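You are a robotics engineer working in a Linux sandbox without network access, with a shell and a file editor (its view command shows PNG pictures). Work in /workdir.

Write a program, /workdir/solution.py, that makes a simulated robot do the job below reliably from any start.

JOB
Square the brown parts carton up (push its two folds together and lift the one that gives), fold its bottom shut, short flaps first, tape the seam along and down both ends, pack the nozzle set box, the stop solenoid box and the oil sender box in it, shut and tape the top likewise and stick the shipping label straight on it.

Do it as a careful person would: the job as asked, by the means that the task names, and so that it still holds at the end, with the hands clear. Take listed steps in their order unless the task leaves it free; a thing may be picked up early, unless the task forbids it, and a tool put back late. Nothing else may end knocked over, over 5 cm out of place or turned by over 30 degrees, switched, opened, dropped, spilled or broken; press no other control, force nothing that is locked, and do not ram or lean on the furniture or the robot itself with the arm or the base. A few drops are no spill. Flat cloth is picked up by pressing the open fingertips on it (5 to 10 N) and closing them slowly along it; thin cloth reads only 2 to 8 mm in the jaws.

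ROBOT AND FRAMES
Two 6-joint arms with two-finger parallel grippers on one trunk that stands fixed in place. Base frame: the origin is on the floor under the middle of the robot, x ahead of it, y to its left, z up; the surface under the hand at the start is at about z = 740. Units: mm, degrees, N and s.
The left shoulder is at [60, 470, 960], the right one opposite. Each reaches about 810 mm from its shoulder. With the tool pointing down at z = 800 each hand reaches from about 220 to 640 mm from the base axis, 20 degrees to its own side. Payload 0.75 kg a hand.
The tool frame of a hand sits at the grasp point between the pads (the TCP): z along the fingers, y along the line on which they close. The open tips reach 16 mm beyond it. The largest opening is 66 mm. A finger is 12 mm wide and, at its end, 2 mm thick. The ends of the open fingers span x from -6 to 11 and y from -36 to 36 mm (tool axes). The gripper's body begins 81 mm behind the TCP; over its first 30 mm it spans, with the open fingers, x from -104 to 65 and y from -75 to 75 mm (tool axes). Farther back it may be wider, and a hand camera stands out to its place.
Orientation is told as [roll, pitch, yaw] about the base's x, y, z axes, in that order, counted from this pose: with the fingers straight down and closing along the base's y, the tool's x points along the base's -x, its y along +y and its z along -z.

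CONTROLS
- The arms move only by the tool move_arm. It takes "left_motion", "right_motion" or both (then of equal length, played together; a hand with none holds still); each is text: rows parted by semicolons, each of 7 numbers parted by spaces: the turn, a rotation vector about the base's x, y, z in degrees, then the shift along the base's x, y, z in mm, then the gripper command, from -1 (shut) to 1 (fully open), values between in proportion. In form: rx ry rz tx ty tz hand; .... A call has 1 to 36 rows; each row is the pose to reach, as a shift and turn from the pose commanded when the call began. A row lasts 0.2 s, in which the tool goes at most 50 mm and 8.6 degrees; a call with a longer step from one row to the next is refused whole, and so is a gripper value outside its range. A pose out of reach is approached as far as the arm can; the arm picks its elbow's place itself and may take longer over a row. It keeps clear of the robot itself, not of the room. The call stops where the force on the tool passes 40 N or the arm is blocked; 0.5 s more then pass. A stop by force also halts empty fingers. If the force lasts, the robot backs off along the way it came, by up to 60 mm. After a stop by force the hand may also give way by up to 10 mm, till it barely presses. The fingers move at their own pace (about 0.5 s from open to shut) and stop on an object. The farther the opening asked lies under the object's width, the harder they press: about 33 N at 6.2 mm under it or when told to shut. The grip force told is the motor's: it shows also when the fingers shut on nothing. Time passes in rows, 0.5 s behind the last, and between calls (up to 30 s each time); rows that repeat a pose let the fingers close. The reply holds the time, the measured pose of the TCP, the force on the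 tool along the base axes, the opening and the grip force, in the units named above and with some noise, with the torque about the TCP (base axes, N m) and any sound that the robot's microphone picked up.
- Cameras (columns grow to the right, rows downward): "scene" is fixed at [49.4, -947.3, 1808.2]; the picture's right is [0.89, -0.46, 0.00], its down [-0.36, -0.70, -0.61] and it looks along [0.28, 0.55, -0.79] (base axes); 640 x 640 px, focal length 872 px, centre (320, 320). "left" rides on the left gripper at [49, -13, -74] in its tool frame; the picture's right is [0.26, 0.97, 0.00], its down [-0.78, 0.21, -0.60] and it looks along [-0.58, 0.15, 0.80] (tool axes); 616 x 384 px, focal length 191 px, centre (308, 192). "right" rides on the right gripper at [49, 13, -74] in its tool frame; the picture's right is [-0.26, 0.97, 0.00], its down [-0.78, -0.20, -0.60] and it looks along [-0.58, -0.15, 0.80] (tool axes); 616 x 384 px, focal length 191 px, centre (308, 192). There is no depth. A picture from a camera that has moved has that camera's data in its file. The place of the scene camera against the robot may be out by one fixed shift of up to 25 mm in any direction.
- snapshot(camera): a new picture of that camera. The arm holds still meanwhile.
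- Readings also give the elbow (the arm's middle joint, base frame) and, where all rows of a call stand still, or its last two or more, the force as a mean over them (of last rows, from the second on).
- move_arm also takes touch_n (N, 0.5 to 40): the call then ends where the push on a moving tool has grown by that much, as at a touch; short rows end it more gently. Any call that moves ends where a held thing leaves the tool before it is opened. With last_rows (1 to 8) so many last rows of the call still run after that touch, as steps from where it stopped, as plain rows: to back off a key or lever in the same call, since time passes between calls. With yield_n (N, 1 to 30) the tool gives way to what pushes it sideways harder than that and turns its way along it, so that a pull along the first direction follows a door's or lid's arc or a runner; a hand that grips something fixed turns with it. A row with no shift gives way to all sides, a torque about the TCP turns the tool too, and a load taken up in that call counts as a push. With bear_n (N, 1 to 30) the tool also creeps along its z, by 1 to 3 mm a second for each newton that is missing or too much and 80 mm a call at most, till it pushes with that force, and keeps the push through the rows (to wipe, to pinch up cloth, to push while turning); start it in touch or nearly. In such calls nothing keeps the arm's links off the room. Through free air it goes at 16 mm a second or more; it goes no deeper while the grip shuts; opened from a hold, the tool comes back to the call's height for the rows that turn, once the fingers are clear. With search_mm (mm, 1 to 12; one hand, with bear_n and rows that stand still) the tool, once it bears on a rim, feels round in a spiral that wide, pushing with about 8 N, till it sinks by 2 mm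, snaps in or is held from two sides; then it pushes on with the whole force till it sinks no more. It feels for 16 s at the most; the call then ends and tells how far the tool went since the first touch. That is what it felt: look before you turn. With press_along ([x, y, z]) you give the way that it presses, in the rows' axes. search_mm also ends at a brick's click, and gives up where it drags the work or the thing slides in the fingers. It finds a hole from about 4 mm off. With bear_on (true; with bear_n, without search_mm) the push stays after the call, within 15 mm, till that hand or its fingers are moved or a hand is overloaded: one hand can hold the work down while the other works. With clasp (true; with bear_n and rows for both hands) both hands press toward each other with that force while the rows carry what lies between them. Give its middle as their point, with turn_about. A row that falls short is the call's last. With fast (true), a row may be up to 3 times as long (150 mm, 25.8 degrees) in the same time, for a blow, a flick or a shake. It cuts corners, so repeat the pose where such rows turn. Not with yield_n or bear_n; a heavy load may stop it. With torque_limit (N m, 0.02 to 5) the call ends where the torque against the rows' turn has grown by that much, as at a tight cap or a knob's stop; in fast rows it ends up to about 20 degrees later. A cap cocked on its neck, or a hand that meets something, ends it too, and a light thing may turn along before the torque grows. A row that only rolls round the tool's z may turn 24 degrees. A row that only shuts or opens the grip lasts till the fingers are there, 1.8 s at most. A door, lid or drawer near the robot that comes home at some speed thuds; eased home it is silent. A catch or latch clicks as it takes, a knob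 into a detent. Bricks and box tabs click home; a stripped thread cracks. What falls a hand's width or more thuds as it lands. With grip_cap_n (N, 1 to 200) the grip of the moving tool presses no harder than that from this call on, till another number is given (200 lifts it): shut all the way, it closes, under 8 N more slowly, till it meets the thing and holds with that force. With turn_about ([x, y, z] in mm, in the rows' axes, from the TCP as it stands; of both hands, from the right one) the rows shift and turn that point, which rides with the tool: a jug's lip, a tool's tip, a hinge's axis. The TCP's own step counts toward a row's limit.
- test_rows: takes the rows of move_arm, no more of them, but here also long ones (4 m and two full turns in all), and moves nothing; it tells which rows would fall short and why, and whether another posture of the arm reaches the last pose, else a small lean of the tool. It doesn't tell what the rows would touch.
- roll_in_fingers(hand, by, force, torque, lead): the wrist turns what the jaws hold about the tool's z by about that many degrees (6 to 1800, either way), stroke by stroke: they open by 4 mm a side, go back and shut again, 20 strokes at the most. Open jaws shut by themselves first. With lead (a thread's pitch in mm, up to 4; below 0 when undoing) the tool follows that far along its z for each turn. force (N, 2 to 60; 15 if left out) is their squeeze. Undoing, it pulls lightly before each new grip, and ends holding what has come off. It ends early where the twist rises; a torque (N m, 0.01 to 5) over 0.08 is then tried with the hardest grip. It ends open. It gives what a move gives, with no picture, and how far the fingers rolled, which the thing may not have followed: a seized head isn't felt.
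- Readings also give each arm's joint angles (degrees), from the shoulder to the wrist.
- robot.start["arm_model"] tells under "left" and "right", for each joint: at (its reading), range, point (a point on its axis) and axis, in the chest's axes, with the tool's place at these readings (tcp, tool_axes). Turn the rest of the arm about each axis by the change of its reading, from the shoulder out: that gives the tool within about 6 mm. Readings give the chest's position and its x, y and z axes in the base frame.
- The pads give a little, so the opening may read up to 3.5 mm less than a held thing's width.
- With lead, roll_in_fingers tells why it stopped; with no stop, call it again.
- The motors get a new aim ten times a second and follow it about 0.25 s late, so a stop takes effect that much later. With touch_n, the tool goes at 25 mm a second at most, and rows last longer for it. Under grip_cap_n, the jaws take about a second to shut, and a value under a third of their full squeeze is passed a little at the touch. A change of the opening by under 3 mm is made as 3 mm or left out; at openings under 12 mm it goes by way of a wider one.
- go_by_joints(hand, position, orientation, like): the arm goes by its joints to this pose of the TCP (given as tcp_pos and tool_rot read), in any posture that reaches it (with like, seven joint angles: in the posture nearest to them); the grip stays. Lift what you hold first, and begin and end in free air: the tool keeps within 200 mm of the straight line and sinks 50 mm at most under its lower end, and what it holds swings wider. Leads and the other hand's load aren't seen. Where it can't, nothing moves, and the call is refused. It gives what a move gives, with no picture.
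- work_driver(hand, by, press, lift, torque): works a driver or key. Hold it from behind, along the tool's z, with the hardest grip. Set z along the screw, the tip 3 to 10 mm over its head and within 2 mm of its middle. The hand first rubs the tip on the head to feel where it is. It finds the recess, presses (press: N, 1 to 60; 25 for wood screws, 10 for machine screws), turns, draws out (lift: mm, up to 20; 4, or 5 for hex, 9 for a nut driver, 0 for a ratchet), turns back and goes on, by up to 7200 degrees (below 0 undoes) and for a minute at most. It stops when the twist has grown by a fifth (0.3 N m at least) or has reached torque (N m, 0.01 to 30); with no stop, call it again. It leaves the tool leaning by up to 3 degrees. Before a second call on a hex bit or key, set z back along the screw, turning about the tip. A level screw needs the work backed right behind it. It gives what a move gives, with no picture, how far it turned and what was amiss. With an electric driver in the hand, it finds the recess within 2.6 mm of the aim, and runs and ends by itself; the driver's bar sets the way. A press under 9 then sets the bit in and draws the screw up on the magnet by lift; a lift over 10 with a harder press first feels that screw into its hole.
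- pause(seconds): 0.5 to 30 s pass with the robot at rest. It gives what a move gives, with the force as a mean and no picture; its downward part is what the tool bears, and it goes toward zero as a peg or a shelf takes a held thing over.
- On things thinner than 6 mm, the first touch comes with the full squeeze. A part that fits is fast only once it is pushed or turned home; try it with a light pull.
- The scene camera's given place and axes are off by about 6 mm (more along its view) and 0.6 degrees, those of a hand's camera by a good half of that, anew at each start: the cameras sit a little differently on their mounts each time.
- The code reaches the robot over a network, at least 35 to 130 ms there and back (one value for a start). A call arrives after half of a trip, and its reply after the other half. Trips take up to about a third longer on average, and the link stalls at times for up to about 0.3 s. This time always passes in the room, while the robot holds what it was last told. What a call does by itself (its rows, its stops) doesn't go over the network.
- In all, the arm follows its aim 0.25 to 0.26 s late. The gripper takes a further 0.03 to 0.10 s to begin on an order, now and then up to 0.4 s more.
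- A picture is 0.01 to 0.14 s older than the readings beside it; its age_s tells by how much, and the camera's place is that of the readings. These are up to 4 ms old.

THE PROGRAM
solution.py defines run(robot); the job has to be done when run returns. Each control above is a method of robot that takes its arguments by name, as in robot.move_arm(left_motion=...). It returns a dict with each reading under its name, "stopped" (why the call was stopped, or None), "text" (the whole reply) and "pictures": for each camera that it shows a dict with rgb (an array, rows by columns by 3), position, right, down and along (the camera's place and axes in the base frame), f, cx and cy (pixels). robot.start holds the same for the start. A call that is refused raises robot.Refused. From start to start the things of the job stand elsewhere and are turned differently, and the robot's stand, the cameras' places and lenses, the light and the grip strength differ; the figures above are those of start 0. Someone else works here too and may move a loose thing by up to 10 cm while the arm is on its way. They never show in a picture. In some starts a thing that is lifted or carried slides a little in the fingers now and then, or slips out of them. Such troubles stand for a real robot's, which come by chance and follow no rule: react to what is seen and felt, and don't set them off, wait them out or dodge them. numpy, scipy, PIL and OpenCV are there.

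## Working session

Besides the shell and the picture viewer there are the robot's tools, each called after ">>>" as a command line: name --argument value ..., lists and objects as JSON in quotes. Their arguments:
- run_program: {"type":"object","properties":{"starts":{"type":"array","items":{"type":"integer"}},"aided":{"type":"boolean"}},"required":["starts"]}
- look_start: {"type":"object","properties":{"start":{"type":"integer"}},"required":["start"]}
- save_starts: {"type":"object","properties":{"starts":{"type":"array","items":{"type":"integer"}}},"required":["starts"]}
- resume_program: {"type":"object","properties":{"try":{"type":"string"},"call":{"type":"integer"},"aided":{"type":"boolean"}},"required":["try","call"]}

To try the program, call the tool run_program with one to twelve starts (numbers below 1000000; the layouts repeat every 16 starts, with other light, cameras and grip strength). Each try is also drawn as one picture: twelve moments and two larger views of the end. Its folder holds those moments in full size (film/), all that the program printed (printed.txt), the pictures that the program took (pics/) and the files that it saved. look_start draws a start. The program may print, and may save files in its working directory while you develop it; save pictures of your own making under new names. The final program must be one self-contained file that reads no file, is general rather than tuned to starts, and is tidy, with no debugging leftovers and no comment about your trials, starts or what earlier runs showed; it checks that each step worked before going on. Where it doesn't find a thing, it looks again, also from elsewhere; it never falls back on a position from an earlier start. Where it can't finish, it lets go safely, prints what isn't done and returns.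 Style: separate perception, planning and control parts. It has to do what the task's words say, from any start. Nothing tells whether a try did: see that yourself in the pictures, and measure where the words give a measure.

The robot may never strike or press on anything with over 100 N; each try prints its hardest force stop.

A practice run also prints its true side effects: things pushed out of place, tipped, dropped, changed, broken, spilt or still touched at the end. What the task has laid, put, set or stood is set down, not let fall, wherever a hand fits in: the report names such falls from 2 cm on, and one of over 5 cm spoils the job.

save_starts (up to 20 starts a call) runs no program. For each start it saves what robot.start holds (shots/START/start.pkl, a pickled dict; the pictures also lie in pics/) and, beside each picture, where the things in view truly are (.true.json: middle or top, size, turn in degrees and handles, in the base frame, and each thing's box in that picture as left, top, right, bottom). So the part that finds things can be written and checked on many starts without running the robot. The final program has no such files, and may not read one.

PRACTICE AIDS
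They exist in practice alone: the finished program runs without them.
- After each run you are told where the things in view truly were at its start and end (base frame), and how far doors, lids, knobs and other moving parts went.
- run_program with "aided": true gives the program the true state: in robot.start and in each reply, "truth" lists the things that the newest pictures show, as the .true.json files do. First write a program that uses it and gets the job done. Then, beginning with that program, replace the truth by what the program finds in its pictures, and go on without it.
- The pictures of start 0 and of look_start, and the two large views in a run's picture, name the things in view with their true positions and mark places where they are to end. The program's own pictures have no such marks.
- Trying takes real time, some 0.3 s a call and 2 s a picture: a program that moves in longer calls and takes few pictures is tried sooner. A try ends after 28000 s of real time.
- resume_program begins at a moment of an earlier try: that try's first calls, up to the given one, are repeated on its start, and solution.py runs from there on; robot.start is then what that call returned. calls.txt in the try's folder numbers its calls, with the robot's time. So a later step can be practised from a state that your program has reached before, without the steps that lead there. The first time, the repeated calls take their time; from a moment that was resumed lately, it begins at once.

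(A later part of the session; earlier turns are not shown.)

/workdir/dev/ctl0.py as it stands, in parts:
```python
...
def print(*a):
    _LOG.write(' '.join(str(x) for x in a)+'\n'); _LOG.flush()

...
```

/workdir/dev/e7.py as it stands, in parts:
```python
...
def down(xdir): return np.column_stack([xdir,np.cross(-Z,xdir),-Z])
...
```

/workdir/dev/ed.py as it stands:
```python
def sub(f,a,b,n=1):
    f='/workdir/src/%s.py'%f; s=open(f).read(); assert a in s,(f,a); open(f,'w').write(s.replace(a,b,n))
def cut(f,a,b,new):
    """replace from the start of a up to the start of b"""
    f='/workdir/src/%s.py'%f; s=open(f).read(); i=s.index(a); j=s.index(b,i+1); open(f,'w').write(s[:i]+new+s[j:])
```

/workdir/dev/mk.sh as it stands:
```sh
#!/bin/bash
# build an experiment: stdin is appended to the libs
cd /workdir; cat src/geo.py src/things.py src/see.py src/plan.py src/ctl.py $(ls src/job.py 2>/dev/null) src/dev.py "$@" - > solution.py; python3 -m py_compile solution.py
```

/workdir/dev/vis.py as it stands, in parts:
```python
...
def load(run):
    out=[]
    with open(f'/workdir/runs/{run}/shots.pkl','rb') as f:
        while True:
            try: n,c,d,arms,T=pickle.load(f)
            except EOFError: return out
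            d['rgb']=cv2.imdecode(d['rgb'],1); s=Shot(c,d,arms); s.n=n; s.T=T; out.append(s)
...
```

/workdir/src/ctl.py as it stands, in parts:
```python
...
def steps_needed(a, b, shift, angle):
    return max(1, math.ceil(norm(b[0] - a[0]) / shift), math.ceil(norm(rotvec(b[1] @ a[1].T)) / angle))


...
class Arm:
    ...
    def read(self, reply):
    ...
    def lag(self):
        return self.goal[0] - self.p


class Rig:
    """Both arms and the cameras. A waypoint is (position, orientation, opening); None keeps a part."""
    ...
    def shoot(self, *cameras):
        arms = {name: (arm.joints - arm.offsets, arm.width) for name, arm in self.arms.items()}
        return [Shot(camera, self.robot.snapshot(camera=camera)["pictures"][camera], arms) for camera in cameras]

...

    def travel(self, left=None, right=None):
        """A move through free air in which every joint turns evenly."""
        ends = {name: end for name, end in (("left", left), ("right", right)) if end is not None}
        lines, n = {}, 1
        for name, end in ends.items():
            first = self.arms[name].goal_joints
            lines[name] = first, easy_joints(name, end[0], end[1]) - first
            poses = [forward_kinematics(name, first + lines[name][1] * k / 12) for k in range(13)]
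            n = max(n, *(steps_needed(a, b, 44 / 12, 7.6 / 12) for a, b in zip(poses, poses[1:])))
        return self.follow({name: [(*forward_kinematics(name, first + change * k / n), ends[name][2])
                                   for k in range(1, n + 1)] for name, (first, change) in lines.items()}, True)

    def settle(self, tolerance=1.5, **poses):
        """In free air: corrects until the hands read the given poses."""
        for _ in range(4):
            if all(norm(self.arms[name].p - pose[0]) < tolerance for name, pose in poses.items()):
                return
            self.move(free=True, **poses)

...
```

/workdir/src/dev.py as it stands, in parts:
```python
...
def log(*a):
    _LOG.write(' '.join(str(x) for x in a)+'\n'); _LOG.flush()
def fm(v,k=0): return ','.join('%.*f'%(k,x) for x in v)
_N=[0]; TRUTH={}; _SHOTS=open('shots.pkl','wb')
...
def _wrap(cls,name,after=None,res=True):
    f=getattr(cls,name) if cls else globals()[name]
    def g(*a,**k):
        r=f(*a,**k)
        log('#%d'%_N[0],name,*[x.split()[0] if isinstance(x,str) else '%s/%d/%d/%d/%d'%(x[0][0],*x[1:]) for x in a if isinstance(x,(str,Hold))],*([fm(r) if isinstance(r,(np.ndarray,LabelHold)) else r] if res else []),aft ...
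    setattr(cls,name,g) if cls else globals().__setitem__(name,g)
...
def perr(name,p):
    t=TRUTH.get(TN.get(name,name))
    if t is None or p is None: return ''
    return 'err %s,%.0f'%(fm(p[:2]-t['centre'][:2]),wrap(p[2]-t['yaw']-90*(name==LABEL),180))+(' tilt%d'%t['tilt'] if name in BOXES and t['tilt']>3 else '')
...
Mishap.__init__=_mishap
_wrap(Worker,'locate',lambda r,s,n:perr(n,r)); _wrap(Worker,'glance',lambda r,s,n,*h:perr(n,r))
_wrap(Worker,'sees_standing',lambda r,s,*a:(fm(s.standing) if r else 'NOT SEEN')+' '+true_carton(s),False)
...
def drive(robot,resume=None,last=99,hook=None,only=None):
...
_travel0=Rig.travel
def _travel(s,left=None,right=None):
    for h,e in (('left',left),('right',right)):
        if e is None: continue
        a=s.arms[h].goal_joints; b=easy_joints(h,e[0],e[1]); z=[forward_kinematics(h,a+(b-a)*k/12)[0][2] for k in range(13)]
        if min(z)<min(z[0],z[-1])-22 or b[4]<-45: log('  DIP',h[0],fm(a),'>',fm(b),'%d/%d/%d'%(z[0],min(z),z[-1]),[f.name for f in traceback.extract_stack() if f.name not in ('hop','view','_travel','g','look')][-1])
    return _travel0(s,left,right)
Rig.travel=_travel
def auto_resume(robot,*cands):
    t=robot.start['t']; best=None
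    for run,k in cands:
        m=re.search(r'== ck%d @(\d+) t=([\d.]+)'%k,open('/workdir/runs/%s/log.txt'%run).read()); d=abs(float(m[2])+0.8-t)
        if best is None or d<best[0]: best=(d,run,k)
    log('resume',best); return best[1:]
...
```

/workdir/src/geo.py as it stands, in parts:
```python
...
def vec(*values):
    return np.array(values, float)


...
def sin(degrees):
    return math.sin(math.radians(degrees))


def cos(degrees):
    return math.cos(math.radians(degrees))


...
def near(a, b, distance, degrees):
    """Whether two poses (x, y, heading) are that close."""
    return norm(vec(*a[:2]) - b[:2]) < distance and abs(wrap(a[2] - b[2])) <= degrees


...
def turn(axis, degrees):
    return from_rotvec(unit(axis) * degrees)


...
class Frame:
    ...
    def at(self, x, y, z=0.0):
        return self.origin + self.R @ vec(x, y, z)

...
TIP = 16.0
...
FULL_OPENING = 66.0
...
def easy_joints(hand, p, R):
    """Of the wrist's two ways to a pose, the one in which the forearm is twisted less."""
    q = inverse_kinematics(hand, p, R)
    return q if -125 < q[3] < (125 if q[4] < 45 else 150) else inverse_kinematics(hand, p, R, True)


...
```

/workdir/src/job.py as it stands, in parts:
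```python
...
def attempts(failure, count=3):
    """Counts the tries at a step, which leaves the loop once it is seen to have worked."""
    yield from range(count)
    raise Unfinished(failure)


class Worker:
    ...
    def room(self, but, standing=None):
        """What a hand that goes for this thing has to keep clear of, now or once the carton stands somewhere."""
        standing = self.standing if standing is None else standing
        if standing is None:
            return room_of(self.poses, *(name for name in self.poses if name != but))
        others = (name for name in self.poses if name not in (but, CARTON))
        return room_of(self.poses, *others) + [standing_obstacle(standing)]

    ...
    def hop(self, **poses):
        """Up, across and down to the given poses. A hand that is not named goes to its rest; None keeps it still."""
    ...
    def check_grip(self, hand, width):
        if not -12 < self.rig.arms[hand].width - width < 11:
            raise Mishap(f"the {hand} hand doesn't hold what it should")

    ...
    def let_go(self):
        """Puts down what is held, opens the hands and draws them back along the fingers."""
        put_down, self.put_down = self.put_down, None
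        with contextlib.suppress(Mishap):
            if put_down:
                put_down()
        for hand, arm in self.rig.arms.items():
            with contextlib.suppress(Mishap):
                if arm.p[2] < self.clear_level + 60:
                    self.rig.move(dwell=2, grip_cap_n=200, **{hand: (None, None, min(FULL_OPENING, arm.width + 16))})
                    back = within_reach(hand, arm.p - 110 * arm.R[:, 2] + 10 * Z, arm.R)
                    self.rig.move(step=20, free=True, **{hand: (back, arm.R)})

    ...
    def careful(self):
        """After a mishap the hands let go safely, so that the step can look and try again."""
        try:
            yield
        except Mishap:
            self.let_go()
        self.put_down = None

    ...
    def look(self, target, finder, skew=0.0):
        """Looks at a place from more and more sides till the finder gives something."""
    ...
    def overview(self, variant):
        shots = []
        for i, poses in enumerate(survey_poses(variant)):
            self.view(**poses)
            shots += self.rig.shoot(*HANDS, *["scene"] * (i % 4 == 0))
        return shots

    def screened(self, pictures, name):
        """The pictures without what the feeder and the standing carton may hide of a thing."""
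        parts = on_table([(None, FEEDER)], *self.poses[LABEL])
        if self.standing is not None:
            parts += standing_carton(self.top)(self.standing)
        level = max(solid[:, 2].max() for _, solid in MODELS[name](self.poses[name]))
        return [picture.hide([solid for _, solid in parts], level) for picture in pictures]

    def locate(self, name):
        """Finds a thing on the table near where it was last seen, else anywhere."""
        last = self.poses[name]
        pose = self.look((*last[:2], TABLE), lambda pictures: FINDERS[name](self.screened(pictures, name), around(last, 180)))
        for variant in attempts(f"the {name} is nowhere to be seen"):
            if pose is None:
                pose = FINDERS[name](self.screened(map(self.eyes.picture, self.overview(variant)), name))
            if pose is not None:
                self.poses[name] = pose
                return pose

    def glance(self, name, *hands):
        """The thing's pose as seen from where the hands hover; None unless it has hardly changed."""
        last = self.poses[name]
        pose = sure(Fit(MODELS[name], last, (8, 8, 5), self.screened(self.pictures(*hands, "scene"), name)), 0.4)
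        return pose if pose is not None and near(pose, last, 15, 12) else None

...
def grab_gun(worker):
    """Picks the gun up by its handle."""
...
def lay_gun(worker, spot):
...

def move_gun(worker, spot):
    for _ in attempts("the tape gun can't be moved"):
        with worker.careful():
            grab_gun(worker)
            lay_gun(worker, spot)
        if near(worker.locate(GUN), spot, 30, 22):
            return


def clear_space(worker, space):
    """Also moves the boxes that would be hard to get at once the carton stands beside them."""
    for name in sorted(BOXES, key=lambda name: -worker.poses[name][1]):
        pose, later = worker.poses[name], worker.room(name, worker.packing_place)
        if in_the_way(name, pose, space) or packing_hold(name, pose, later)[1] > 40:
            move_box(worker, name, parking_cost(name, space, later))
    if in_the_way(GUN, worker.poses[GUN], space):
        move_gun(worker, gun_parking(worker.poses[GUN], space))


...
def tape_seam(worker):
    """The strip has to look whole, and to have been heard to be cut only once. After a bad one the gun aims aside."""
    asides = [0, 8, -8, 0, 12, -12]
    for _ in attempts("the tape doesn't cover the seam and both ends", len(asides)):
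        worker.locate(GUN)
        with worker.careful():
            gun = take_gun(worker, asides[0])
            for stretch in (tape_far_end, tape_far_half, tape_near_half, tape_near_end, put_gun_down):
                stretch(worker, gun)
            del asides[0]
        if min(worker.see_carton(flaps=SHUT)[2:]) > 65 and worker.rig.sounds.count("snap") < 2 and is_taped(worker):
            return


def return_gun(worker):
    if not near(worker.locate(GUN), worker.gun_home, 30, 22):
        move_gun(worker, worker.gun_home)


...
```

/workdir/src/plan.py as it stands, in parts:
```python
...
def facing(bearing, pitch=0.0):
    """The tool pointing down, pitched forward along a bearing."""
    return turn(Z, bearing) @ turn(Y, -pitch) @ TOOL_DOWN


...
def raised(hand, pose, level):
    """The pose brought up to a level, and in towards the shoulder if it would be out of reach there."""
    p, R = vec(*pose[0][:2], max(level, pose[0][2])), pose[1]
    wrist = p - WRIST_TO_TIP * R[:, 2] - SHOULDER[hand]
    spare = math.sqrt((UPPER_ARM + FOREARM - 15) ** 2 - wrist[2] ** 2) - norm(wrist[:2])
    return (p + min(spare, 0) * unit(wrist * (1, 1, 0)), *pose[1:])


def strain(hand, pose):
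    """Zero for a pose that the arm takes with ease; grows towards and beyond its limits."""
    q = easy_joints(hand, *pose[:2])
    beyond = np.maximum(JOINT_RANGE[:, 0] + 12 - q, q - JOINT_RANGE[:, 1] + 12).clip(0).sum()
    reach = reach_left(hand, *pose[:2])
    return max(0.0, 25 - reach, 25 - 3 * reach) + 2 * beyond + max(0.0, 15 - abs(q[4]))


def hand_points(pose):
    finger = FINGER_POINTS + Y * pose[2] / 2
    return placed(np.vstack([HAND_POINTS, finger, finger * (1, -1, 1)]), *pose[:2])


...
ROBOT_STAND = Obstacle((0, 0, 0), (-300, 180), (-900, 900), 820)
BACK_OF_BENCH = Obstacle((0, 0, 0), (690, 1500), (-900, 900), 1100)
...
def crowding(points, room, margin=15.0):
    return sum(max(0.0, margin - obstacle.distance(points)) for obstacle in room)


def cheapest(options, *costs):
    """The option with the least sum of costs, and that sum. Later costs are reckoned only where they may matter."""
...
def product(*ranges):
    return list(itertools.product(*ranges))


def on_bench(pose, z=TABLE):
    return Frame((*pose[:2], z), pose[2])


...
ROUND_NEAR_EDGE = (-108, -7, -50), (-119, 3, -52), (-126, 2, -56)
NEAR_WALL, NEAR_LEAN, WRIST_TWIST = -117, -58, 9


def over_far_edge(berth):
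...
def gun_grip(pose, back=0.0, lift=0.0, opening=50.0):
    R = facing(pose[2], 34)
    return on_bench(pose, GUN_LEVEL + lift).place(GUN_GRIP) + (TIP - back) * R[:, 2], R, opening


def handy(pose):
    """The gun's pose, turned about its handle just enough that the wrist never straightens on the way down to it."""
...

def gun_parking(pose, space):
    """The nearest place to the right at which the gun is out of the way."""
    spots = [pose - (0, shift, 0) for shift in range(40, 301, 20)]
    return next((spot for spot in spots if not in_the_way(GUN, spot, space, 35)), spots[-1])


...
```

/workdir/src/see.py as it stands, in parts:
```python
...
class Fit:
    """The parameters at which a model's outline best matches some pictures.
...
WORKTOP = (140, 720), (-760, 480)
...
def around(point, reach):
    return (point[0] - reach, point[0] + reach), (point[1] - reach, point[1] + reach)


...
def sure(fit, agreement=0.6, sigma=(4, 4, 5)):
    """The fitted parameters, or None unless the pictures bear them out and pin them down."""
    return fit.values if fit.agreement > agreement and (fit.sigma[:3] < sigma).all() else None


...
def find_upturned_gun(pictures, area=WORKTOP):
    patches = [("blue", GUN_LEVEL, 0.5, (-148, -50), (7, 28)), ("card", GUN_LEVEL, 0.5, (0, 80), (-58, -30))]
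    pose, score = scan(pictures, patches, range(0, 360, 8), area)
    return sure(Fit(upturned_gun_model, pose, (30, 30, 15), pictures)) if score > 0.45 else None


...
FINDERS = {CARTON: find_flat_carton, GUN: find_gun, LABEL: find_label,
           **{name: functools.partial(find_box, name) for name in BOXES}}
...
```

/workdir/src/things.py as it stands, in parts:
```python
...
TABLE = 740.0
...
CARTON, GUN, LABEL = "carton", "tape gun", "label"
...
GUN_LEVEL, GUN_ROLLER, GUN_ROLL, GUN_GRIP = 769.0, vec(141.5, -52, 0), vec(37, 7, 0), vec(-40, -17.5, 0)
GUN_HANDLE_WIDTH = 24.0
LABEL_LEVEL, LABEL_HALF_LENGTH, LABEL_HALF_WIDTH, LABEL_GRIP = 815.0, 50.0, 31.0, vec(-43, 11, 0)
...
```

```bash
cd /workdir && cp -r src /tmp/src_before_recovery && python3 - <<'EOF'
exec(open('/workdir/dev/ed.py').read())
sub('see','''    return sure(Fit(upturned_gun_model, pose, (30, 30, 15), pictures)) if score > 0.45 else None
''','''    return sure(Fit(upturned_gun_model, pose, (30, 30, 15), pictures), 0.55) if score > 0.45 else None


def find_gun_either_way(pictures, area=WORKTOP):
    """The gun's pose and its side: 1 for the right way up, -1 for upside down."""
    for side, finder in ((1, find_gun), (-1, find_upturned_gun)):
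        pose = finder(pictures, area)
        if pose is not None:
            return vec(*pose, side)
    return None
''')
sub('plan','''def gun_parking(pose, space):''','''def is_handy(pose, room):
    """Whether the gun, lying the right way up, can be taken in the grip in which it is used."""
    grips = [gun_grip(handy(pose), back) for back in (0, 60)]
    return max(strain("right", grip) + crowding(hand_points(grip), room, 5) for grip in grips) < 40


def tail_grip(pose, side, lean, back=0.0):
    """Across the end of the handle. Once the gun hangs from there, its plate is towards the back of the hand."""
    swing, pitch, roll = lean
    R = turn(on_bench(pose).x, roll) @ facing(pose[2] + 90 - 90 * side + swing, pitch)
    level = GUN_LEVEL - TIP - 2 + 2 * side + 20 * abs(sin(roll))
    return on_bench(pose, level).at(GUN_TAIL, side * GUN_GRIP[1]) - back * R[:, 2], R, 50


def tail_lean(pose, side, room):
    def trouble(lean):
        grips = [tail_grip(pose, side, lean, back) for back in (0, 60)]
        return sum(strain("right", grip) + 2 * crowding(hand_points(grip), room, 10) for grip in grips)

    leans = product((-20, 0, 20), range(-30, 31, 10), range(-30, 31, 10))
    return cheapest(leans, lambda lean: 0.5 * abs(lean[0]) + 0.2 * abs(lean[1] + 10) + 0.4 * abs(lean[2]), trouble)[0]


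def laying_way(spot):
    """The hanging gun meets the table with its nose, and the hand draws the handle back and down round that."""
    def pose(rise):
        R = facing(spot[2], 8 + 0.45 * rise)
        return on_bench(spot).at(GUN_NOSE - length * cos(rise), GUN_GRIP[1], length * sin(rise)) + TIP * R[:, 2], R, 0

    length = GUN_NOSE - GUN_TAIL
    return [pose(rise) for rise in (90, 75, 60, 45, 30, 15, 5)]


def gun_parking(pose, space):''')
sub('things','GUN_HANDLE_WIDTH = 24.0','GUN_HANDLE_WIDTH, GUN_TAIL, GUN_NOSE = 24.0, -128.0, 150.0')
cut('job','    def locate(self, name):','    def glance(','''    def locate(self, name, finder=None):
        """Finds a thing on the table near where it was last seen, else anywhere."""
        last, finder = self.poses[name], finder or FINDERS[name]
        pose = self.look((*last[:2], TABLE), lambda pictures: finder(self.screened(pictures, name), around(last, 180)))
        for variant in attempts(f"the {name} is nowhere to be seen"):
            if pose is None:
                pose = finder(self.screened(map(self.eyes.picture, self.overview(variant)), name))
            if pose is not None:
                self.poses[name] = pose[:3]
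                return pose

''')
sub('job','''                if arm.p[2] < self.clear_level + 60:
                    self.rig.move(dwell=2, grip_cap_n=200, **{hand: (None, None, min(FULL_OPENING, arm.width + 16))})
''','''                self.rig.move(dwell=2, grip_cap_n=200, **{hand: (None, None, min(FULL_OPENING, arm.width + 16))})
                if arm.p[2] < self.clear_level + 60:
''')
cut('job','def move_gun(','def clear_space(','''def hang_gun(worker, side):
    """Lifts the gun by the end of its handle in a light grip, in which it swings down."""
    rig, pose = worker.rig, worker.poses[GUN]
    grip = functools.partial(tail_grip, pose, side, tail_lean(pose, side, worker.room(GUN)))
    worker.hop(right=grip(110))
    rig.move(right=grip(45), step=15, free=True)
    rig.settle(right=grip(45))
    rig.move(right=grip(), step=10, free=True)
    rig.move(right=(None, None, 0), dwell=7, grip_cap_n=12)
    worker.check_grip("right", GUN_HANDLE_WIDTH)
    rig.move(right=raised("right", worker.right.goal, HANGING_LEVEL), step=12, free=True)


def lay_hanging_gun(worker, spot):
    move, way = worker.rig.move, laying_way(spot)
    worker.rig.travel(right=raised("right", way[0], HANGING_LEVEL), pace=0.4)
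    worker.check_grip("right", GUN_HANDLE_WIDTH)
    move(right=way, step=10)
    move(right=(None, None, 50), dwell=3, grip_cap_n=200)
    worker.poses[GUN] = spot
    move(right=(worker.right.p + 130 * Z, None), step=15, free=True)


def move_gun(worker, spot):
    """Sees to it that the gun lies at a spot and the right way up, however it has fallen."""
    for _ in attempts("the tape gun can't be put in its place", 7):
        seen = worker.locate(GUN, find_gun_either_way)
        pose, side = seen[:3], seen[3]
        if side > 0 and near(pose, spot, 30, 22):
            return
        with worker.careful():
            if side > 0 and is_handy(pose, worker.room(GUN)):
                grab_gun(worker)
                lay_gun(worker, spot)
            else:
                hang_gun(worker, side)
                lay_hanging_gun(worker, spot)


''')
sub('plan','''NEAR_WALL, NEAR_LEAN, WRIST_TWIST = -117, -58, 9
''','''NEAR_WALL, NEAR_LEAN, WRIST_TWIST = -117, -58, 9
HANGING_LEVEL = TABLE + 350
''')
sub('job','''            del asides[0]
''','''            del asides[0]
        if GUN not in worker.doubted:
            move_gun(worker, worker.poses[GUN])
''')
sub('job','''    if not near(worker.locate(GUN), worker.gun_home, 30, 22):
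        move_gun(worker, worker.gun_home)
''','''    move_gun(worker, worker.gun_home)
''')
sub('ctl','def travel(self, left=None, right=None):','def travel(self, left=None, right=None, pace=1.0):')
sub('ctl','steps_needed(a, b, 44 / 12, 7.6 / 12)','steps_needed(a, b, pace * 44 / 12, pace * 7.6 / 12)')
sub('dev','def _travel(s,left=None,right=None):','def _travel(s,left=None,right=None,pace=1.0):')
sub('dev','return _travel0(s,left,right)','return _travel0(s,left,right,pace)')
sub('dev',"lambda r,s,n:perr(n,r)); _wrap(Worker,'glance'","lambda r,s,n,*a:perr(n,r)); _wrap(Worker,'glance'")
EOF
cat dev/stubs.py | head -80; python3 - <<'EOF'
import json
L=json.load(open('/workdir/dev/lay.json'))
print([tuple(round(x) for x in L[str(k)]['blue tape gun']) for k in range(16)])
EOF
```

```text
def _survey(w):
    w.poses=lay(LAYOUT); w.taping_place,w.packing_place=taping_place(w.poses),packing_place(w.poses)
STEPS[0]=('survey',_survey)
Worker.pictures=lambda s,*c:[]
Worker.heard=None; Rig.heard=lambda *a:True
Worker.check_grip=lambda *a:None
Worker.glance=lambda s,n,*h:s.poses[n]
def _loc(s,n): s.hop(**side_views(vec(*s.poses[n][:2],TABLE))); return s.poses[n]
Worker.locate=_loc
def _see(s,place=None,flaps=None):
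    s.hop(**side_views(vec(*s.standing[:2],s.top-50)))
    s.standing=vec(*(s.standing[:3] if place is None else place),*(s.standing[3:] if flaps is None else flaps)); return s.standing[3:]
Worker.see_carton=_see
G['find_tube']=lambda p,g:g[-1]
G['find_standing_carton']=lambda p,t,g:g[0]
G['find_held_gun']=lambda p:np.zeros(6)
G['find_tipped_carton']=lambda p,g:g
G['find_held_label']=G['find_stuck_label']=lambda p,place,*a:place
_n=[0]
def _tape(p,m): _n[0]+=1; return _n[0]%2==0
G['tape_is_whole']=_tape
G['shows_through']=lambda *a:True
# collision check of free travel
from scipy.spatial import cKDTree
_W0=Worker.__init__; ST={}
def _init(s,r): _W0(s,r); ST.clear(); ST.update(w=s,free=0,seen=set())
Worker.__init__=_init
def _free(f):
    def g(*a,**k):
        ST['free']+=1
        try: return f(*a,**k)
        finally: ST['free']-=1
    return g
Rig.travel=_free(Rig.travel); Worker.view=_free(Worker.view)
GUNP=filled([s for _,s in held_gun_model(np.zeros(6))])
_fol=Rig.follow
def _follow(s,paths,free,**o):
    w=ST['w']; held=getattr(w.put_down,'func',None); gun=held is not None and 'gun' in held.__name__
    room={'stand':[ROBOT_STAND],'back':[BACK_OF_BENCH]}
    if ST['free']:
        for n,p in w.poses.items():
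            if n!=CARTON and not (n==GUN and gun): room[n[:4]]=obstacles_of(n,p)
        if w.tipped is not None and w.top>900: room['tipped']=[Obstacle(w.tipped,(-122,53),(-74,74),948)]
        elif w.standing is not None:
            f=w.standing[3:]; up=max(0,FLAP*max(cos(a) for a in f)); out=max(0,-FLAP*sin(min(f[2:])))
            room['carton']=[Obstacle(w.standing,(-104,104),(-74-out,74+out),w.top+up)]
        elif w.tube is not None: room['tube']=[Obstacle(w.tube,(-104,104),(-122,122),886)]
    elif LABEL in w.poses: room['feeder']=obstacles_of(LABEL,w.poses[LABEL])[:1]
    n=len(next(iter(paths.values())))
    for i in sorted({*range(0,n,2),n-1}):
        P={}
        for h,a in s.arms.items():
            pose=paths[h][i] if h in paths else (*a.goal,a.opening)
            S=arm_solids(h,*pose); P[h]=np.vstack([hand_points(pose),filled(S[3:4])]+([placed(GUNP,*pose[:2])] if gun and h=='right' else []))
        hits=[(h[0]+'-'+k,min(ob.distance(P[h]) for ob in obs)) for h in paths for k,obs in room.items()]
        hits.append(('arms',cKDTree(P['left']).query(P['right'],distance_upper_bound=30)[0].min()-6))
        for k,d in hits:
            if d<(8 if ST['free'] else 3):
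                fn=[f.name for f in traceback.extract_stack() if f.name in G and f.name not in ('g','drive','_press','<module>')][-1]
                key=(k,fn); ST.setdefault('hit',{}); ST['hit'][key]=min(d,ST['hit'].get(key,99))
    return _fol(s,paths,free,**o)
Rig.follow=_follow
[(451, -584, -2), (494, -511, -10), (398, -516, 29), (439, -383, -1), (498, -456, -12), (450, -396, -1), (447, -496, -9), (451, -397, 9), (458, -514, 10), (473, -486, -13), (429, -536, -2), (409, -612, 0), (448, -523, 31), (431, -341, -10), (469, -552, 17), (392, -684, 6)]
```

```bash
cd /workdir && sed -i 's/^def _loc(s,n): .*/def _loc(s,n,f=None): s.hop(**side_views(vec(*s.poses[n][:2],TABLE))); return s.poses[n] if f is None else vec(*s.poses[n],1)/' dev/stubs.py && cat src/{geo,things,see,plan}.py > /tmp/lib.py && cat > /tmp/t.py <<'EOF'
exec(open('/tmp/lib.py').read())
import json
np.set_printoptions(precision=0,suppress=True,linewidth=150)
L=json.load(open('/workdir/dev/lay.json'))
room=[ROBOT_STAND,BACK_OF_BENCH]
for k in range(16):
    g=vec(*L[str(k)]['blue tape gun'])
    grips=[gun_grip(handy(g),b) for b in (0,60)]
    c=max(strain("right", grip) + crowding(hand_points(grip), room, 5) for grip in grips)
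    way=laying_way(g); way=[raised('right',way[0],HANGING_LEVEL)]+way
    print(k,g,round(c),[round(strain('right',p)) for p in way],round(max(crowding(hand_points(p),room,10) for p in way)),easy_joints('right',*way[0][:2]),easy_joints('right',*way[-1][:2]))
for pose in ((650,-305,-102),(525,-424,-142),(450,-450,0),(450,-450,90),(450,-450,180),(350,-300,40),(600,-600,-100),(300,-550,150)):
    pose=vec(*pose)
    for side in (-1,1):
        lean=tail_lean(pose,side,room); g=tail_grip(pose,side,lean)
        print(pose,side,lean,round(strain('right',g)),round(crowding(hand_points(g),room,10)),easy_joints('right',*g[:2]),is_handy(pose,room) if side>0 else '')
EOF
python3 /tmp/t.py
```

```text
0 [ 451. -584.   -2.] 0 [0, 0, 0, 0, 0, 0, 0, 0] 0 [-19.  10.  82.  19.  42. -25.] [-29.  15. 140.  17.  16. -43.]
1 [ 494. -511.  -10.] 5 [0, 0, 0, 0, 0, 0, 0, 0] 0 [-8. 15. 75. -3. 41.  3.] [ -6.  16. 138.  -2.  16.   6.]
2 [ 398. -516.   29.] 0 [0, 0, 0, 0, 0, 0, 0, 0] 0 [-10.  -1.  97.  38.  50. -55.] [-34.  14. 143.  27.  21. -89.]
3 [ 439. -383.   -1.] 0 [0, 0, 0, 0, 0, 0, 0, 3] 0 [ 10.   5.  89. -14.  39.  18.] [ 18.  12. 147. -17.  12.  36.]
4 [ 498. -456.  -12.] 4 [0, 0, 0, 0, 0, 0, 0, 0] 0 [ -0.  15.  75. -13.  42.  17.] [  6.  17. 137. -11.  17.  29.]
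5 [ 450. -396.   -1.] 1 [0, 0, 0, 0, 0, 0, 0, 3] 0 [  8.   7.  87. -11.  39.  15.] [ 15.  13. 146. -13.  12.  28.]
6 [ 447. -496.   -9.] 0 [0, 0, 0, 0, 0, 0, 0, 5] 0 [-6.  5. 88. -3. 38.  4.] [ -5.  12. 148.  -4.  10.   9.]
7 [ 451. -397.    9.] 2 [0, 0, 0, 0, 0, 0, 0, 4] 0 [ 8.  7. 86.  1. 38. -2.] [  7.  13. 146.   1.  11.  -3.]
8 [ 458. -514.   10.] 0 [0, 0, 0, 0, 0, 0, 0, 0] 0 [ -9.   9.  84.  21.  42. -28.] [-20.  15. 141.  19.  16. -48.]
9 [ 473. -486.  -13.] 3 [0, 0, 0, 0, 0, 0, 0, 1] 0 [ -5.  10.  82. -10.  40.  13.] [  1.  14. 142. -10.  14.  24.]
10 [ 429. -536.   -2.] 0 [0, 0, 0, 0, 0, 0, 0, 4] 0 [-13.   4.  91.  13.  38. -17.] [-21.  11. 149.  18.  11. -36.]
11 [ 409. -612.    0.] 0 [0, 0, 0, 0, 0, 0, 0, 0] 0 [-25.   5.  89.  27.  43. -37.] [-41.  14. 144.  24.  16. -63.]
12 [ 448. -523.   31.] 0 [0, 0, 0, 0, 0, 0, 0, 0] 0 [-10.   8.  84.  38.  53. -54.] [-30.  19. 132.  21.  25. -81.]
13 [ 431. -341.  -10.] 0 [0, 0, 0, 0, 0, 0, 0, 0] 0 [ 17.   5.  89. -29.  45.  40.] [ 34.  14. 142. -24.  17.  67.]
14 [ 469. -552.   17.] 0 [0, 0, 0, 0, 0, 0, 0, 0] 0 [-13.  13.  78.  30.  49. -42.] [-29.  19. 133.  20.  23. -64.]
15 [ 392. -684.    6.] 0 [0, 0, 0, 0, 0, 0, 0, 0] 3 [-35.   9.  83.  38.  53. -54.] [-55.  19. 131.  21.  26. -80.]
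[ 650. -305. -102.] -1 (-20, 20, 30) 3 32 [ 26.  60.  58. -15.  23. -25.] 
[ 650. -305. -102.] 1 (0, -20, 30) 0 1 [ 27.  55.  64.  -3.  26. 126.] False
[ 525. -424. -142.] -1 (0, 30, 10) 0 0 [  8.  44.  87.  21.  19. -50.] 
[ 525. -424. -142.] 1 (0, -10, 0) 0 0 [ 12.  51.  66.   5.  54. 152.] False
[ 450. -450.    0.] -1 (0, -10, -10) 0 0 [  18.   13.  145.  -40.   20. -125.] 
[ 450. -450.    0.] 1 (0, -10, 0) 0 0 [  0.  18. 132.   0.  40.   0.] True
[ 450. -450.   90.] -1 (0, -10, 0) 0 0 [-21.  30. 109.  13.  45.  59.] 
[ 450. -450.   90.] 1 (0, -10, 0) 0 0 [-10.  32. 105. -15.  42. -89.] True
[ 450. -450.  180.] -1 (0, 10, 0) 0 0 [ 0. 41. 86. -0. 42.  0.] 
[ 450. -450.  180.] 1 (0, -10, 10) 0 0 [   9.   42.   85.  -16.   46. -162.] True
[ 350. -300.   40.] -1 (0, -10, 10) 0 0 [ 16.   7. 156.  50.  17. 108.] 
[ 350. -300.   40.] 1 (0, -10, 0) 0 0 [ 23.  13. 142.  -5.  34. -12.] True
[ 600. -600. -100.] -1 (0, -10, 30) 0 0 [  6.  44.  85. -38.  29. -42.] 
[ 600. -600. -100.] 1 (0, -10, 0) 0 0 [-4. 51. 65. 11. 63. 91.] True
[ 300. -550.  150.] -1 (0, -10, 0) 0 0 [-25.  32. 105.   1.  53.   4.] 
[ 300. -550.  150.] 1 (0, -10, 10) 0 0 [ -13.   24.  120.  -24.   31. -143.] True
```

```bash
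cd /workdir && cat > /tmp/rec.py <<'EOF'
def gun_state(w):
    g=TRUTH.get('blue tape gun')
    return 'gun %s y%d t%d h%s'%(fm(g['centre']),g['yaw'],g['tilt'],fm(g['handles'][0])) if g and g['n']>=_N[0]-1 else 'no gun'
def recover(w):
    global hang_gun, lay_hanging_gun
    h0,l0=hang_gun,lay_hanging_gun
    def h(w,side):
        send=Rig.send; w.standing,st=None,w.standing
        w.standing=st
        def g(s,rows,options):
            try: return send(s,rows,options)
            finally:
                k=_N[0]; s.shoot('scene'); a=s.right
                log('#%d'%k,'p%s e%s F%s w%.0f'%(fm(a.p),fm(-a.lag()),fm(a.force),a.width),gun_state(w))
        Rig.send=g; w._send=send
        h0(w,side)
    def l(w,spot):
        try: l0(w,spot)
        finally: Rig.send=w._send; del w._send
    hang_gun,lay_hanging_gun=h,l
    log('home',fm(w.gun_home)); move_gun(w,w.gun_home)
def run(robot):
    drive(robot,resume=auto_resume(robot,('111_start31',14),('122_start47',14)),only=[recover])
EOF
dev/mk.sh < /tmp/rec.py
```

```text
(no output)
```

>>> resume_program --try "111_start31" --call 409 --aided true

```text
start 31: the program ran to its end; ended at 836 s after 63 calls; force stops 0; side effects: none; picture: runs/138_start31/film.png
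truly, at the start (base frame, mm): brown parts carton middle [410.0, -259.0, 742.0], turned -85.0 degrees; nozzle set box middle [376.0, 8.0, 756.0], turned 160.0 degrees; brown parts carton inside top [365.0, -263.0, 813.0], turned -85.0 degrees; stop solenoid box middle [298.0, -121.0, 762.0], turned -98.0 degrees; oil sender box middle [360.0, 148.0, 760.0], turned 133.0 degrees; shipping label middle [523.0, 23.0, 815.0], turned -91.0 degrees; brown parts carton left bottom flap middle [325.0, -236.0, 748.0], turned to 0.0 degrees (shut 90.0, open 0.0); brown parts carton front bottom flap middle [324.0, -266.0, 742.0], turned to 0.0 degrees (shut 90.0, open 0.0); brown parts carton left wall middle [407.0, -229.0, 748.0], turned to 2.0 degrees (shut 90.0, open 0.0); brown parts carton back bottom flap middle [335.0, -406.0, 751.0], turned to 0.0 degrees (shut 90.0, open 0.0); brown parts carton back wall middle [421.0, -398.0, 751.0], turned to 178.0 degrees (shut 90.0, open 0.0); brown parts carton left top flap middle [489.0, -222.0, 748.0], turned to 0.0 degrees (shut 90.0, open 0.0); brown parts carton right bottom flap middle [342.0, -435.0, 744.0], turned to -0.0 degrees (shut 90.0, open 0.0); brown parts carton front top flap middle [496.0, -252.0, 742.0], turned to 0.0 degrees (shut 90.0, open 0.0); brown parts carton right wall middle [424.0, -429.0, 744.0], turned to 2.0 degrees (shut 90.0, open 0.0); brown parts carton back top flap middle [507.0, -391.0, 751.0], turned to 0.0 degrees (shut 90.0, open 0.0)
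truly, at the end (base frame, mm): brown parts carton middle [385.0, -18.0, 792.0], turned -19.0 degrees; stop solenoid box middle [417.0, -106.0, 770.0], turned -109.0 degrees; shipping label middle [523.0, 23.0, 815.0], turned -91.0 degrees; brown parts carton back top flap middle [348.0, -134.0, 871.0], turned to 37.7 degrees (shut 90.0, open 0.0); brown parts carton left top flap middle [301.0, -64.0, 841.0], turned to 87.5 degrees (shut 90.0, open 0.0); brown parts carton back wall middle [341.0, -155.0, 792.0], turned to 91.5 degrees (shut 90.0, open 0.0); brown parts carton left wall middle [267.0, -53.0, 792.0], turned to 88.5 degrees (shut 90.0, open 0.0); brown parts carton front top flap middle [377.0, -42.0, 869.0], turned to 44.1 degrees (shut 90.0, open 0.0); brown parts carton right top flap middle [425.0, -109.0, 841.0], turned to 87.1 degrees (shut 90.0, open 0.0); brown parts carton front bottom flap middle [373.0, -52.0, 742.0], turned to 90.0 degrees (shut 90.0, open 0.0); brown parts carton right wall middle [459.0, -120.0, 792.0], turned to 88.5 degrees (shut 90.0, open 0.0); brown parts carton right bottom flap middle [425.0, -109.0, 745.0], turned to 89.7 degrees (shut 90.0, open 0.0); blue tape gun middle [386.0, -683.0, 769.0], turned 4.0 degrees; label feeder middle [556.0, 22.0, 777.0], turned -91.0 degrees
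truly, parts that move: brown parts carton left bottom flap turns from 90 (shut) to 0 (open) degrees: 0 at the start, 0 to 172 on the way, 89.7 at the end; brown parts carton front bottom flap turns from 90 (shut) to 0 (open) degrees: 0 at the start, -1.5 to 90.7 on the way, 90 at the end; brown parts carton left wall turns from 90 (shut) to 0 (open) degrees: 2 at the start, 2 to 135 on the way, 88.5 at the end; brown parts carton back bottom flap turns from 90 (shut) to 0 (open) degrees: 0 at the start, -1.5 to 90.7 on the way, 90 at the end; brown parts carton back wall turns from 90 (shut) to 0 (open) degrees: 178 at the start, 45 to 178 on the way, 91.5 at the end; brown parts carton left top flap turns from 90 (shut) to 0 (open) degrees: 0 at the start, 0 to 133.3 on the way, 87.5 at the end; brown parts carton right bottom flap turns from 90 (shut) to 0 (open) degrees: -0 at the start, -0 to 172 on the way, 89.7 at the end; brown parts carton front top flap turns from 90 (shut) to 0 (open) degrees: 0 at the start, -113.1 to 90.7 on the way, 44.1 at the end
```

```bash
cd /workdir && cut -c1-200 runs/138_start31/log.txt
```

```text
resume (0.20000000000004547, '111_start31', 14)
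== ck14 @409 t=763.1 recover
home 391,-684,6
  IKWARN#417 right [ -66.   50.   37.   27.  128. -140.] 16
  STOP#418 None ['right hand out of reach, approached as far as the arm can: row 8 (row 8: joint 5 at its end (1 is at the shoulder); short by 3.0 mm and 3.0 degrees)']
  IKWARN#419 right [ -66.   50.   37.   27.  128. -140.] 16
  STOP#420 None ['right hand out of reach, approached as far as the arm can: row 1 (row 1: joint 5 at its end (1 is at the shoulder); short by 6.0 mm and 3.0 degrees)']
#443 locate tape 524,-425,218,-1 err -1,-1,-0
#444 p582,-380,962 e-0,1,1 F-5,-0,-1 w50 gun 525,-424,767 y-142 t176 h608,-380,761
#446 p586,-379,845 e4,2,-2 F1,1,1 w50 gun 525,-424,767 y-142 t176 h608,-380,761
#448 p611,-370,790 e-3,-1,-1 F-5,-0,2 w50 gun 525,-424,767 y-142 t176 h608,-380,761
#450 p614,-369,790 e0,-0,-1 F-6,-0,2 w50 gun 525,-424,767 y-142 t176 h608,-380,761
#452 p635,-361,754 e-0,-1,2 F-6,-1,3 w50 gun 525,-424,767 y-142 t176 h608,-380,761
#454 p637,-360,755 e2,1,0 F-6,-1,2 w24 gun 524,-422,768 y-143 t174 h609,-380,762
#456 p634,-359,1082 e-1,2,-8 F-10,-1,-10 w22 gun 634,-362,959 y-41 t88 h633,-365,1054
#458 p556,-692,1086 e1,-6,-4 F7,-5,-2 w22 gun 562,-674,963 y4 t83 h551,-692,1055
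#460 p331,-705,902 e61,8,153 F0,1,2 w22 gun 431,-682,838 y3 t31 h352,-704,886
#462 p269,-711,762 e-1,3,14 F-3,2,6 w22 gun 388,-683,771 y4 t3 h296,-707,766
#464 p268,-711,762 e-1,3,13 F-0,0,0 w50 gun 386,-683,769 y4 t0 h294,-708,769
#466 p268,-708,903 e0,3,12 F0,-0,-4 w50 gun 386,-683,769 y4 t0 h294,-708,769
#472 locate tape 387,-686,4,1 err 1,-3,0
== ck15 @472 t=836.1 END
```

>>> resume_program --try "122_start47" --call 460 --aided true

```text
start 47: the program ran to its end; ended at 825 s after 108 calls; force stops 0; side effects: none; picture: runs/139_start47/film.png
truly, at the start (base frame, mm): brown parts carton middle [409.0, -259.0, 742.0], turned -85.0 degrees; nozzle set box middle [376.0, 8.0, 756.0], turned 160.0 degrees; brown parts carton inside top [365.0, -263.0, 813.0], turned -85.0 degrees; stop solenoid box middle [298.0, -121.0, 762.0], turned -98.0 degrees; oil sender box middle [360.0, 147.0, 760.0], turned 133.0 degrees; shipping label middle [523.0, 23.0, 815.0], turned -91.0 degrees; brown parts carton back bottom flap middle [335.0, -406.0, 751.0], turned to 0.0 degrees (shut 90.0, open 0.0); brown parts carton back wall middle [421.0, -398.0, 751.0], turned to 178.0 degrees (shut 90.0, open 0.0); brown parts carton front bottom flap middle [323.0, -266.0, 742.0], turned to 0.0 degrees (shut 90.0, open 0.0); brown parts carton left bottom flap middle [325.0, -236.0, 748.0], turned to 0.0 degrees (shut 90.0, open 0.0); brown parts carton left wall middle [407.0, -229.0, 748.0], turned to 2.0 degrees (shut 90.0, open 0.0); brown parts carton right bottom flap middle [342.0, -435.0, 744.0], turned to -0.0 degrees (shut 90.0, open 0.0); brown parts carton right wall middle [424.0, -429.0, 744.0], turned to 2.0 degrees (shut 90.0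, open 0.0); brown parts carton back top flap middle [507.0, -391.0, 751.0], turned to 0.0 degrees (shut 90.0, open 0.0); brown parts carton left top flap middle [489.0, -222.0, 748.0], turned to 0.0 degrees (shut 90.0, open 0.0); brown parts carton front top flap middle [495.0, -252.0, 742.0], turned to 0.0 degrees (shut 90.0, open 0.0)
truly, at the end (base frame, mm): brown parts carton middle [384.0, -17.0, 792.0], turned -19.0 degrees; stop solenoid box middle [423.0, -110.0, 770.0], turned -105.0 degrees; oil sender box middle [364.0, -85.0, 764.0], turned 71.0 degrees; shipping label middle [523.0, 23.0, 815.0], turned -91.0 degrees; brown parts carton back top flap middle [349.0, -135.0, 872.0], turned to 35.8 degrees (shut 90.0, open 0.0); brown parts carton left top flap middle [301.0, -63.0, 840.0], turned to 88.1 degrees (shut 90.0, open 0.0); brown parts carton back wall middle [342.0, -155.0, 792.0], turned to 92.1 degrees (shut 90.0, open 0.0); brown parts carton left wall middle [267.0, -53.0, 792.0], turned to 87.9 degrees (shut 90.0, open 0.0); brown parts carton front top flap middle [376.0, -41.0, 869.0], turned to 43.1 degrees (shut 90.0, open 0.0); brown parts carton right top flap middle [425.0, -109.0, 840.0], turned to 87.8 degrees (shut 90.0, open 0.0); brown parts carton right wall middle [459.0, -120.0, 792.0], turned to 87.9 degrees (shut 90.0, open 0.0); brown parts carton front bottom flap middle [373.0, -51.0, 742.0], turned to 90.1 degrees (shut 90.0, open 0.0); brown parts carton right bottom flap middle [425.0, -109.0, 745.0], turned to 89.7 degrees (shut 90.0, open 0.0); blue tape gun middle [386.0, -693.0, 769.0], turned 0.0 degrees; label feeder middle [556.0, 22.0, 777.0], turned -91.0 degrees
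truly, parts that move: brown parts carton back bottom flap turns from 90 (shut) to 0 (open) degrees: 0 at the start, 0 to 90.5 on the way, 90 at the end; brown parts carton back wall turns from 90 (shut) to 0 (open) degrees: 178 at the start, 45 to 178 on the way, 92.1 at the end; brown parts carton front bottom flap turns from 90 (shut) to 0 (open) degrees: 0 at the start, 0 to 90.6 on the way, 90.1 at the end; brown parts carton left bottom flap turns from 90 (shut) to 0 (open) degrees: 0 at the start, 0 to 172 on the way, 89.7 at the end; brown parts carton left wall turns from 90 (shut) to 0 (open) degrees: 2 at the start, 2 to 135 on the way, 87.9 at the end; brown parts carton right bottom flap turns from 90 (shut) to 0 (open) degrees: -0 at the start, -0 to 172 on the way, 89.7 at the end; brown parts carton right wall turns from 90 (shut) to 0 (open) degrees: 2 at the start, 2 to 135 on the way, 87.9 at the end; brown parts carton back top flap turns from 90 (shut) to 0 (open) degrees: 0 at the start, -120.6 to 90.3 on the way, 35.8 at the end
```

```bash
cd /workdir && cut -c1-170 runs/139_start47/log.txt
```

```text
resume (0.7000000000000455, '122_start47', 14)
== ck14 @460 t=726.8 recover
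home 393,-686,6
  IKWARN#468 right [ -66.   50.   37.   27.  128. -140.] 16
#492 locate tape 651,-309,257,-1 err 1,-4,-1
#493 p627,-209,959 e-1,-1,-2 F-6,-3,-0 w50 gun 650,-305,767 y-102 t176 h686,-218,761
#495 p628,-208,840 e-0,1,-2 F1,2,3 w50 gun 650,-305,767 y-102 t176 h686,-218,761
#497 p669,-198,794 e1,-2,1 F-8,-3,2 w50 gun 650,-305,767 y-102 t176 h686,-218,761
#499 p671,-196,792 e2,-0,-1 F-7,-4,2 w50 gun 650,-305,767 y-102 t176 h686,-218,761
#501 p667,-198,790 e-2,-1,-3 F8,4,-3 w50 gun 650,-305,767 y-102 t176 h686,-218,761
#503 p668,-195,793 e-1,1,0 F-0,-1,-3 w50 gun 650,-305,767 y-102 t176 h686,-218,761
#505 p671,-195,797 e3,1,4 F-4,-2,-1 w50 gun 650,-305,767 y-102 t176 h686,-218,761
#507 p697,-189,759 e-0,-1,-0 F-9,-4,3 w50 gun 650,-305,767 y-102 t176 h686,-218,761
#509 p701,-190,761 e4,-1,3 F1,-1,5 w37 gun 644,-300,768 y-105 t175 h685,-215,762
  MISHAP#510 the right hand doesn't hold what it should < hang_gun:1979 check_grip:1772
#511 p701,-190,761 e4,-1,3 F1,-1,6 w37 gun 644,-300,768 y-105 t175 h685,-215,762
#513 p701,-190,762 e4,-1,3 F-1,-1,6 w37 gun 644,-300,768 y-106 t175 h685,-214,762
#515 p699,-189,760 e3,-0,2 F-3,-2,1 w53 gun 647,-301,767 y-105 t176 h688,-215,761
#517 p631,-207,852 e0,2,-2 F7,2,-1 w53 gun 645,-301,767 y-102 t176 h682,-213,761
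#519 p629,-207,963 e-1,0,2 F-0,-1,-3 w53 gun 645,-301,767 y-102 t176 h682,-213,761
#521 p574,-510,983 e1,-3,4 F0,1,-3 w66 gun 645,-301,767 y-102 t176 h682,-213,761
#525 locate tape 645,-306,257,-1 err 0,-5,-1
#526 p632,-224,953 e-1,4,-8 F1,0,2 w50 gun 645,-301,767 y-102 t176 h682,-213,761
#527 p632,-224,953 e-1,4,-8 F1,0,2 w50 gun 645,-301,767 y-102 t176 h682,-213,761
#529 p634,-230,843 e1,-2,1 F1,1,1 w50 gun 645,-301,767 y-102 t176 h682,-213,761
#530 p634,-230,843 e1,-2,1 F1,1,1 w50 gun 645,-301,767 y-102 t176 h682,-213,761
#532 p665,-202,795 e-2,1,2 F-7,-3,2 w50 gun 645,-301,767 y-102 t176 h682,-213,761
#533 p665,-202,795 e-2,1,2 F-7,-3,2 w50 gun 645,-301,767 y-102 t176 h682,-213,761
#535 p668,-202,793 e1,1,-0 F-8,-2,2 w50 gun 645,-301,767 y-102 t176 h682,-213,761
#536 p668,-202,793 e1,1,-0 F-8,-2,2 w50 gun 645,-301,767 y-102 t176 h682,-213,761
#538 p692,-185,761 e0,-0,2 F-9,-3,4 w50 gun 645,-300,767 y-104 t176 h684,-214,761
#539 p692,-185,761 e0,-0,2 F-9,-3,4 w50 gun 645,-300,767 y-104 t176 h684,-214,761
#541 p693,-184,761 e0,1,1 F-8,-2,4 w31 gun 643,-299,768 y-103 t174 h682,-212,762
#542 p693,-184,761 e0,1,1 F-8,-2,4 w31 gun 643,-299,768 y-103 t174 h682,-212,762
#544 p654,-200,1079 e-0,0,-11 F-13,-4,-8 w24 gun 667,-243,968 y-60 t111 h659,-205,1054
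#545 p654,-200,1079 e-0,0,-11 F-13,-4,-8 w24 gun 667,-243,968 y-60 t111 h659,-205,1054
#547 p557,-691,1090 e1,-4,-0 F6,-5,-2 w22 gun 563,-670,970 y-7 t87 h560,-687,1063
#548 p557,-691,1090 e1,-4,-0 F6,-5,-2 w22 gun 563,-671,970 y-6 t87 h560,-687,1063
#550 p338,-709,910 e67,8,162 F0,-0,2 w23 gun 432,-693,846 y-3 t38 h358,-706,904
#551 p338,-709,910 e67,8,162 F0,-0,2 w23 gun 431,-693,846 y-3 t38 h357,-706,904
#553 p272,-714,759 e1,2,11 F-2,3,0 w23 gun 386,-693,769 y0 t0 h292,-710,769
#554 p272,-714,759 e1,2,11 F-2,3,0 w23 gun 386,-693,769 y0 t0 h292,-710,769
#556 p272,-715,758 e1,1,10 F-1,2,2 w50 gun 386,-693,769 y0 t0 h292,-710,769
#557 p272,-715,758 e1,1,10 F-1,2,2 w50 gun 386,-693,769 y0 t0 h292,-710,769
#559 p273,-712,900 e1,3,12 F0,0,-4 w50 gun 386,-693,769 y0 t0 h292,-710,769
#560 p273,-712,900 e1,3,12 F0,0,-4 w50 gun 386,-693,769 y0 t0 h292,-710,769
#562 p272,-713,961 e-1,-1,0 F0,-0,-2 w50 gun 386,-693,769 y0 t0 h292,-710,769
#564 p311,-877,975 e-0,-1,-1 F-4,10,-3 w66 gun 386,-693,769 y0 t0 h292,-710,769
#568 locate tape 388,-697,1,1 err 2,-4,1
== ck15 @568 t=824.6 END
```

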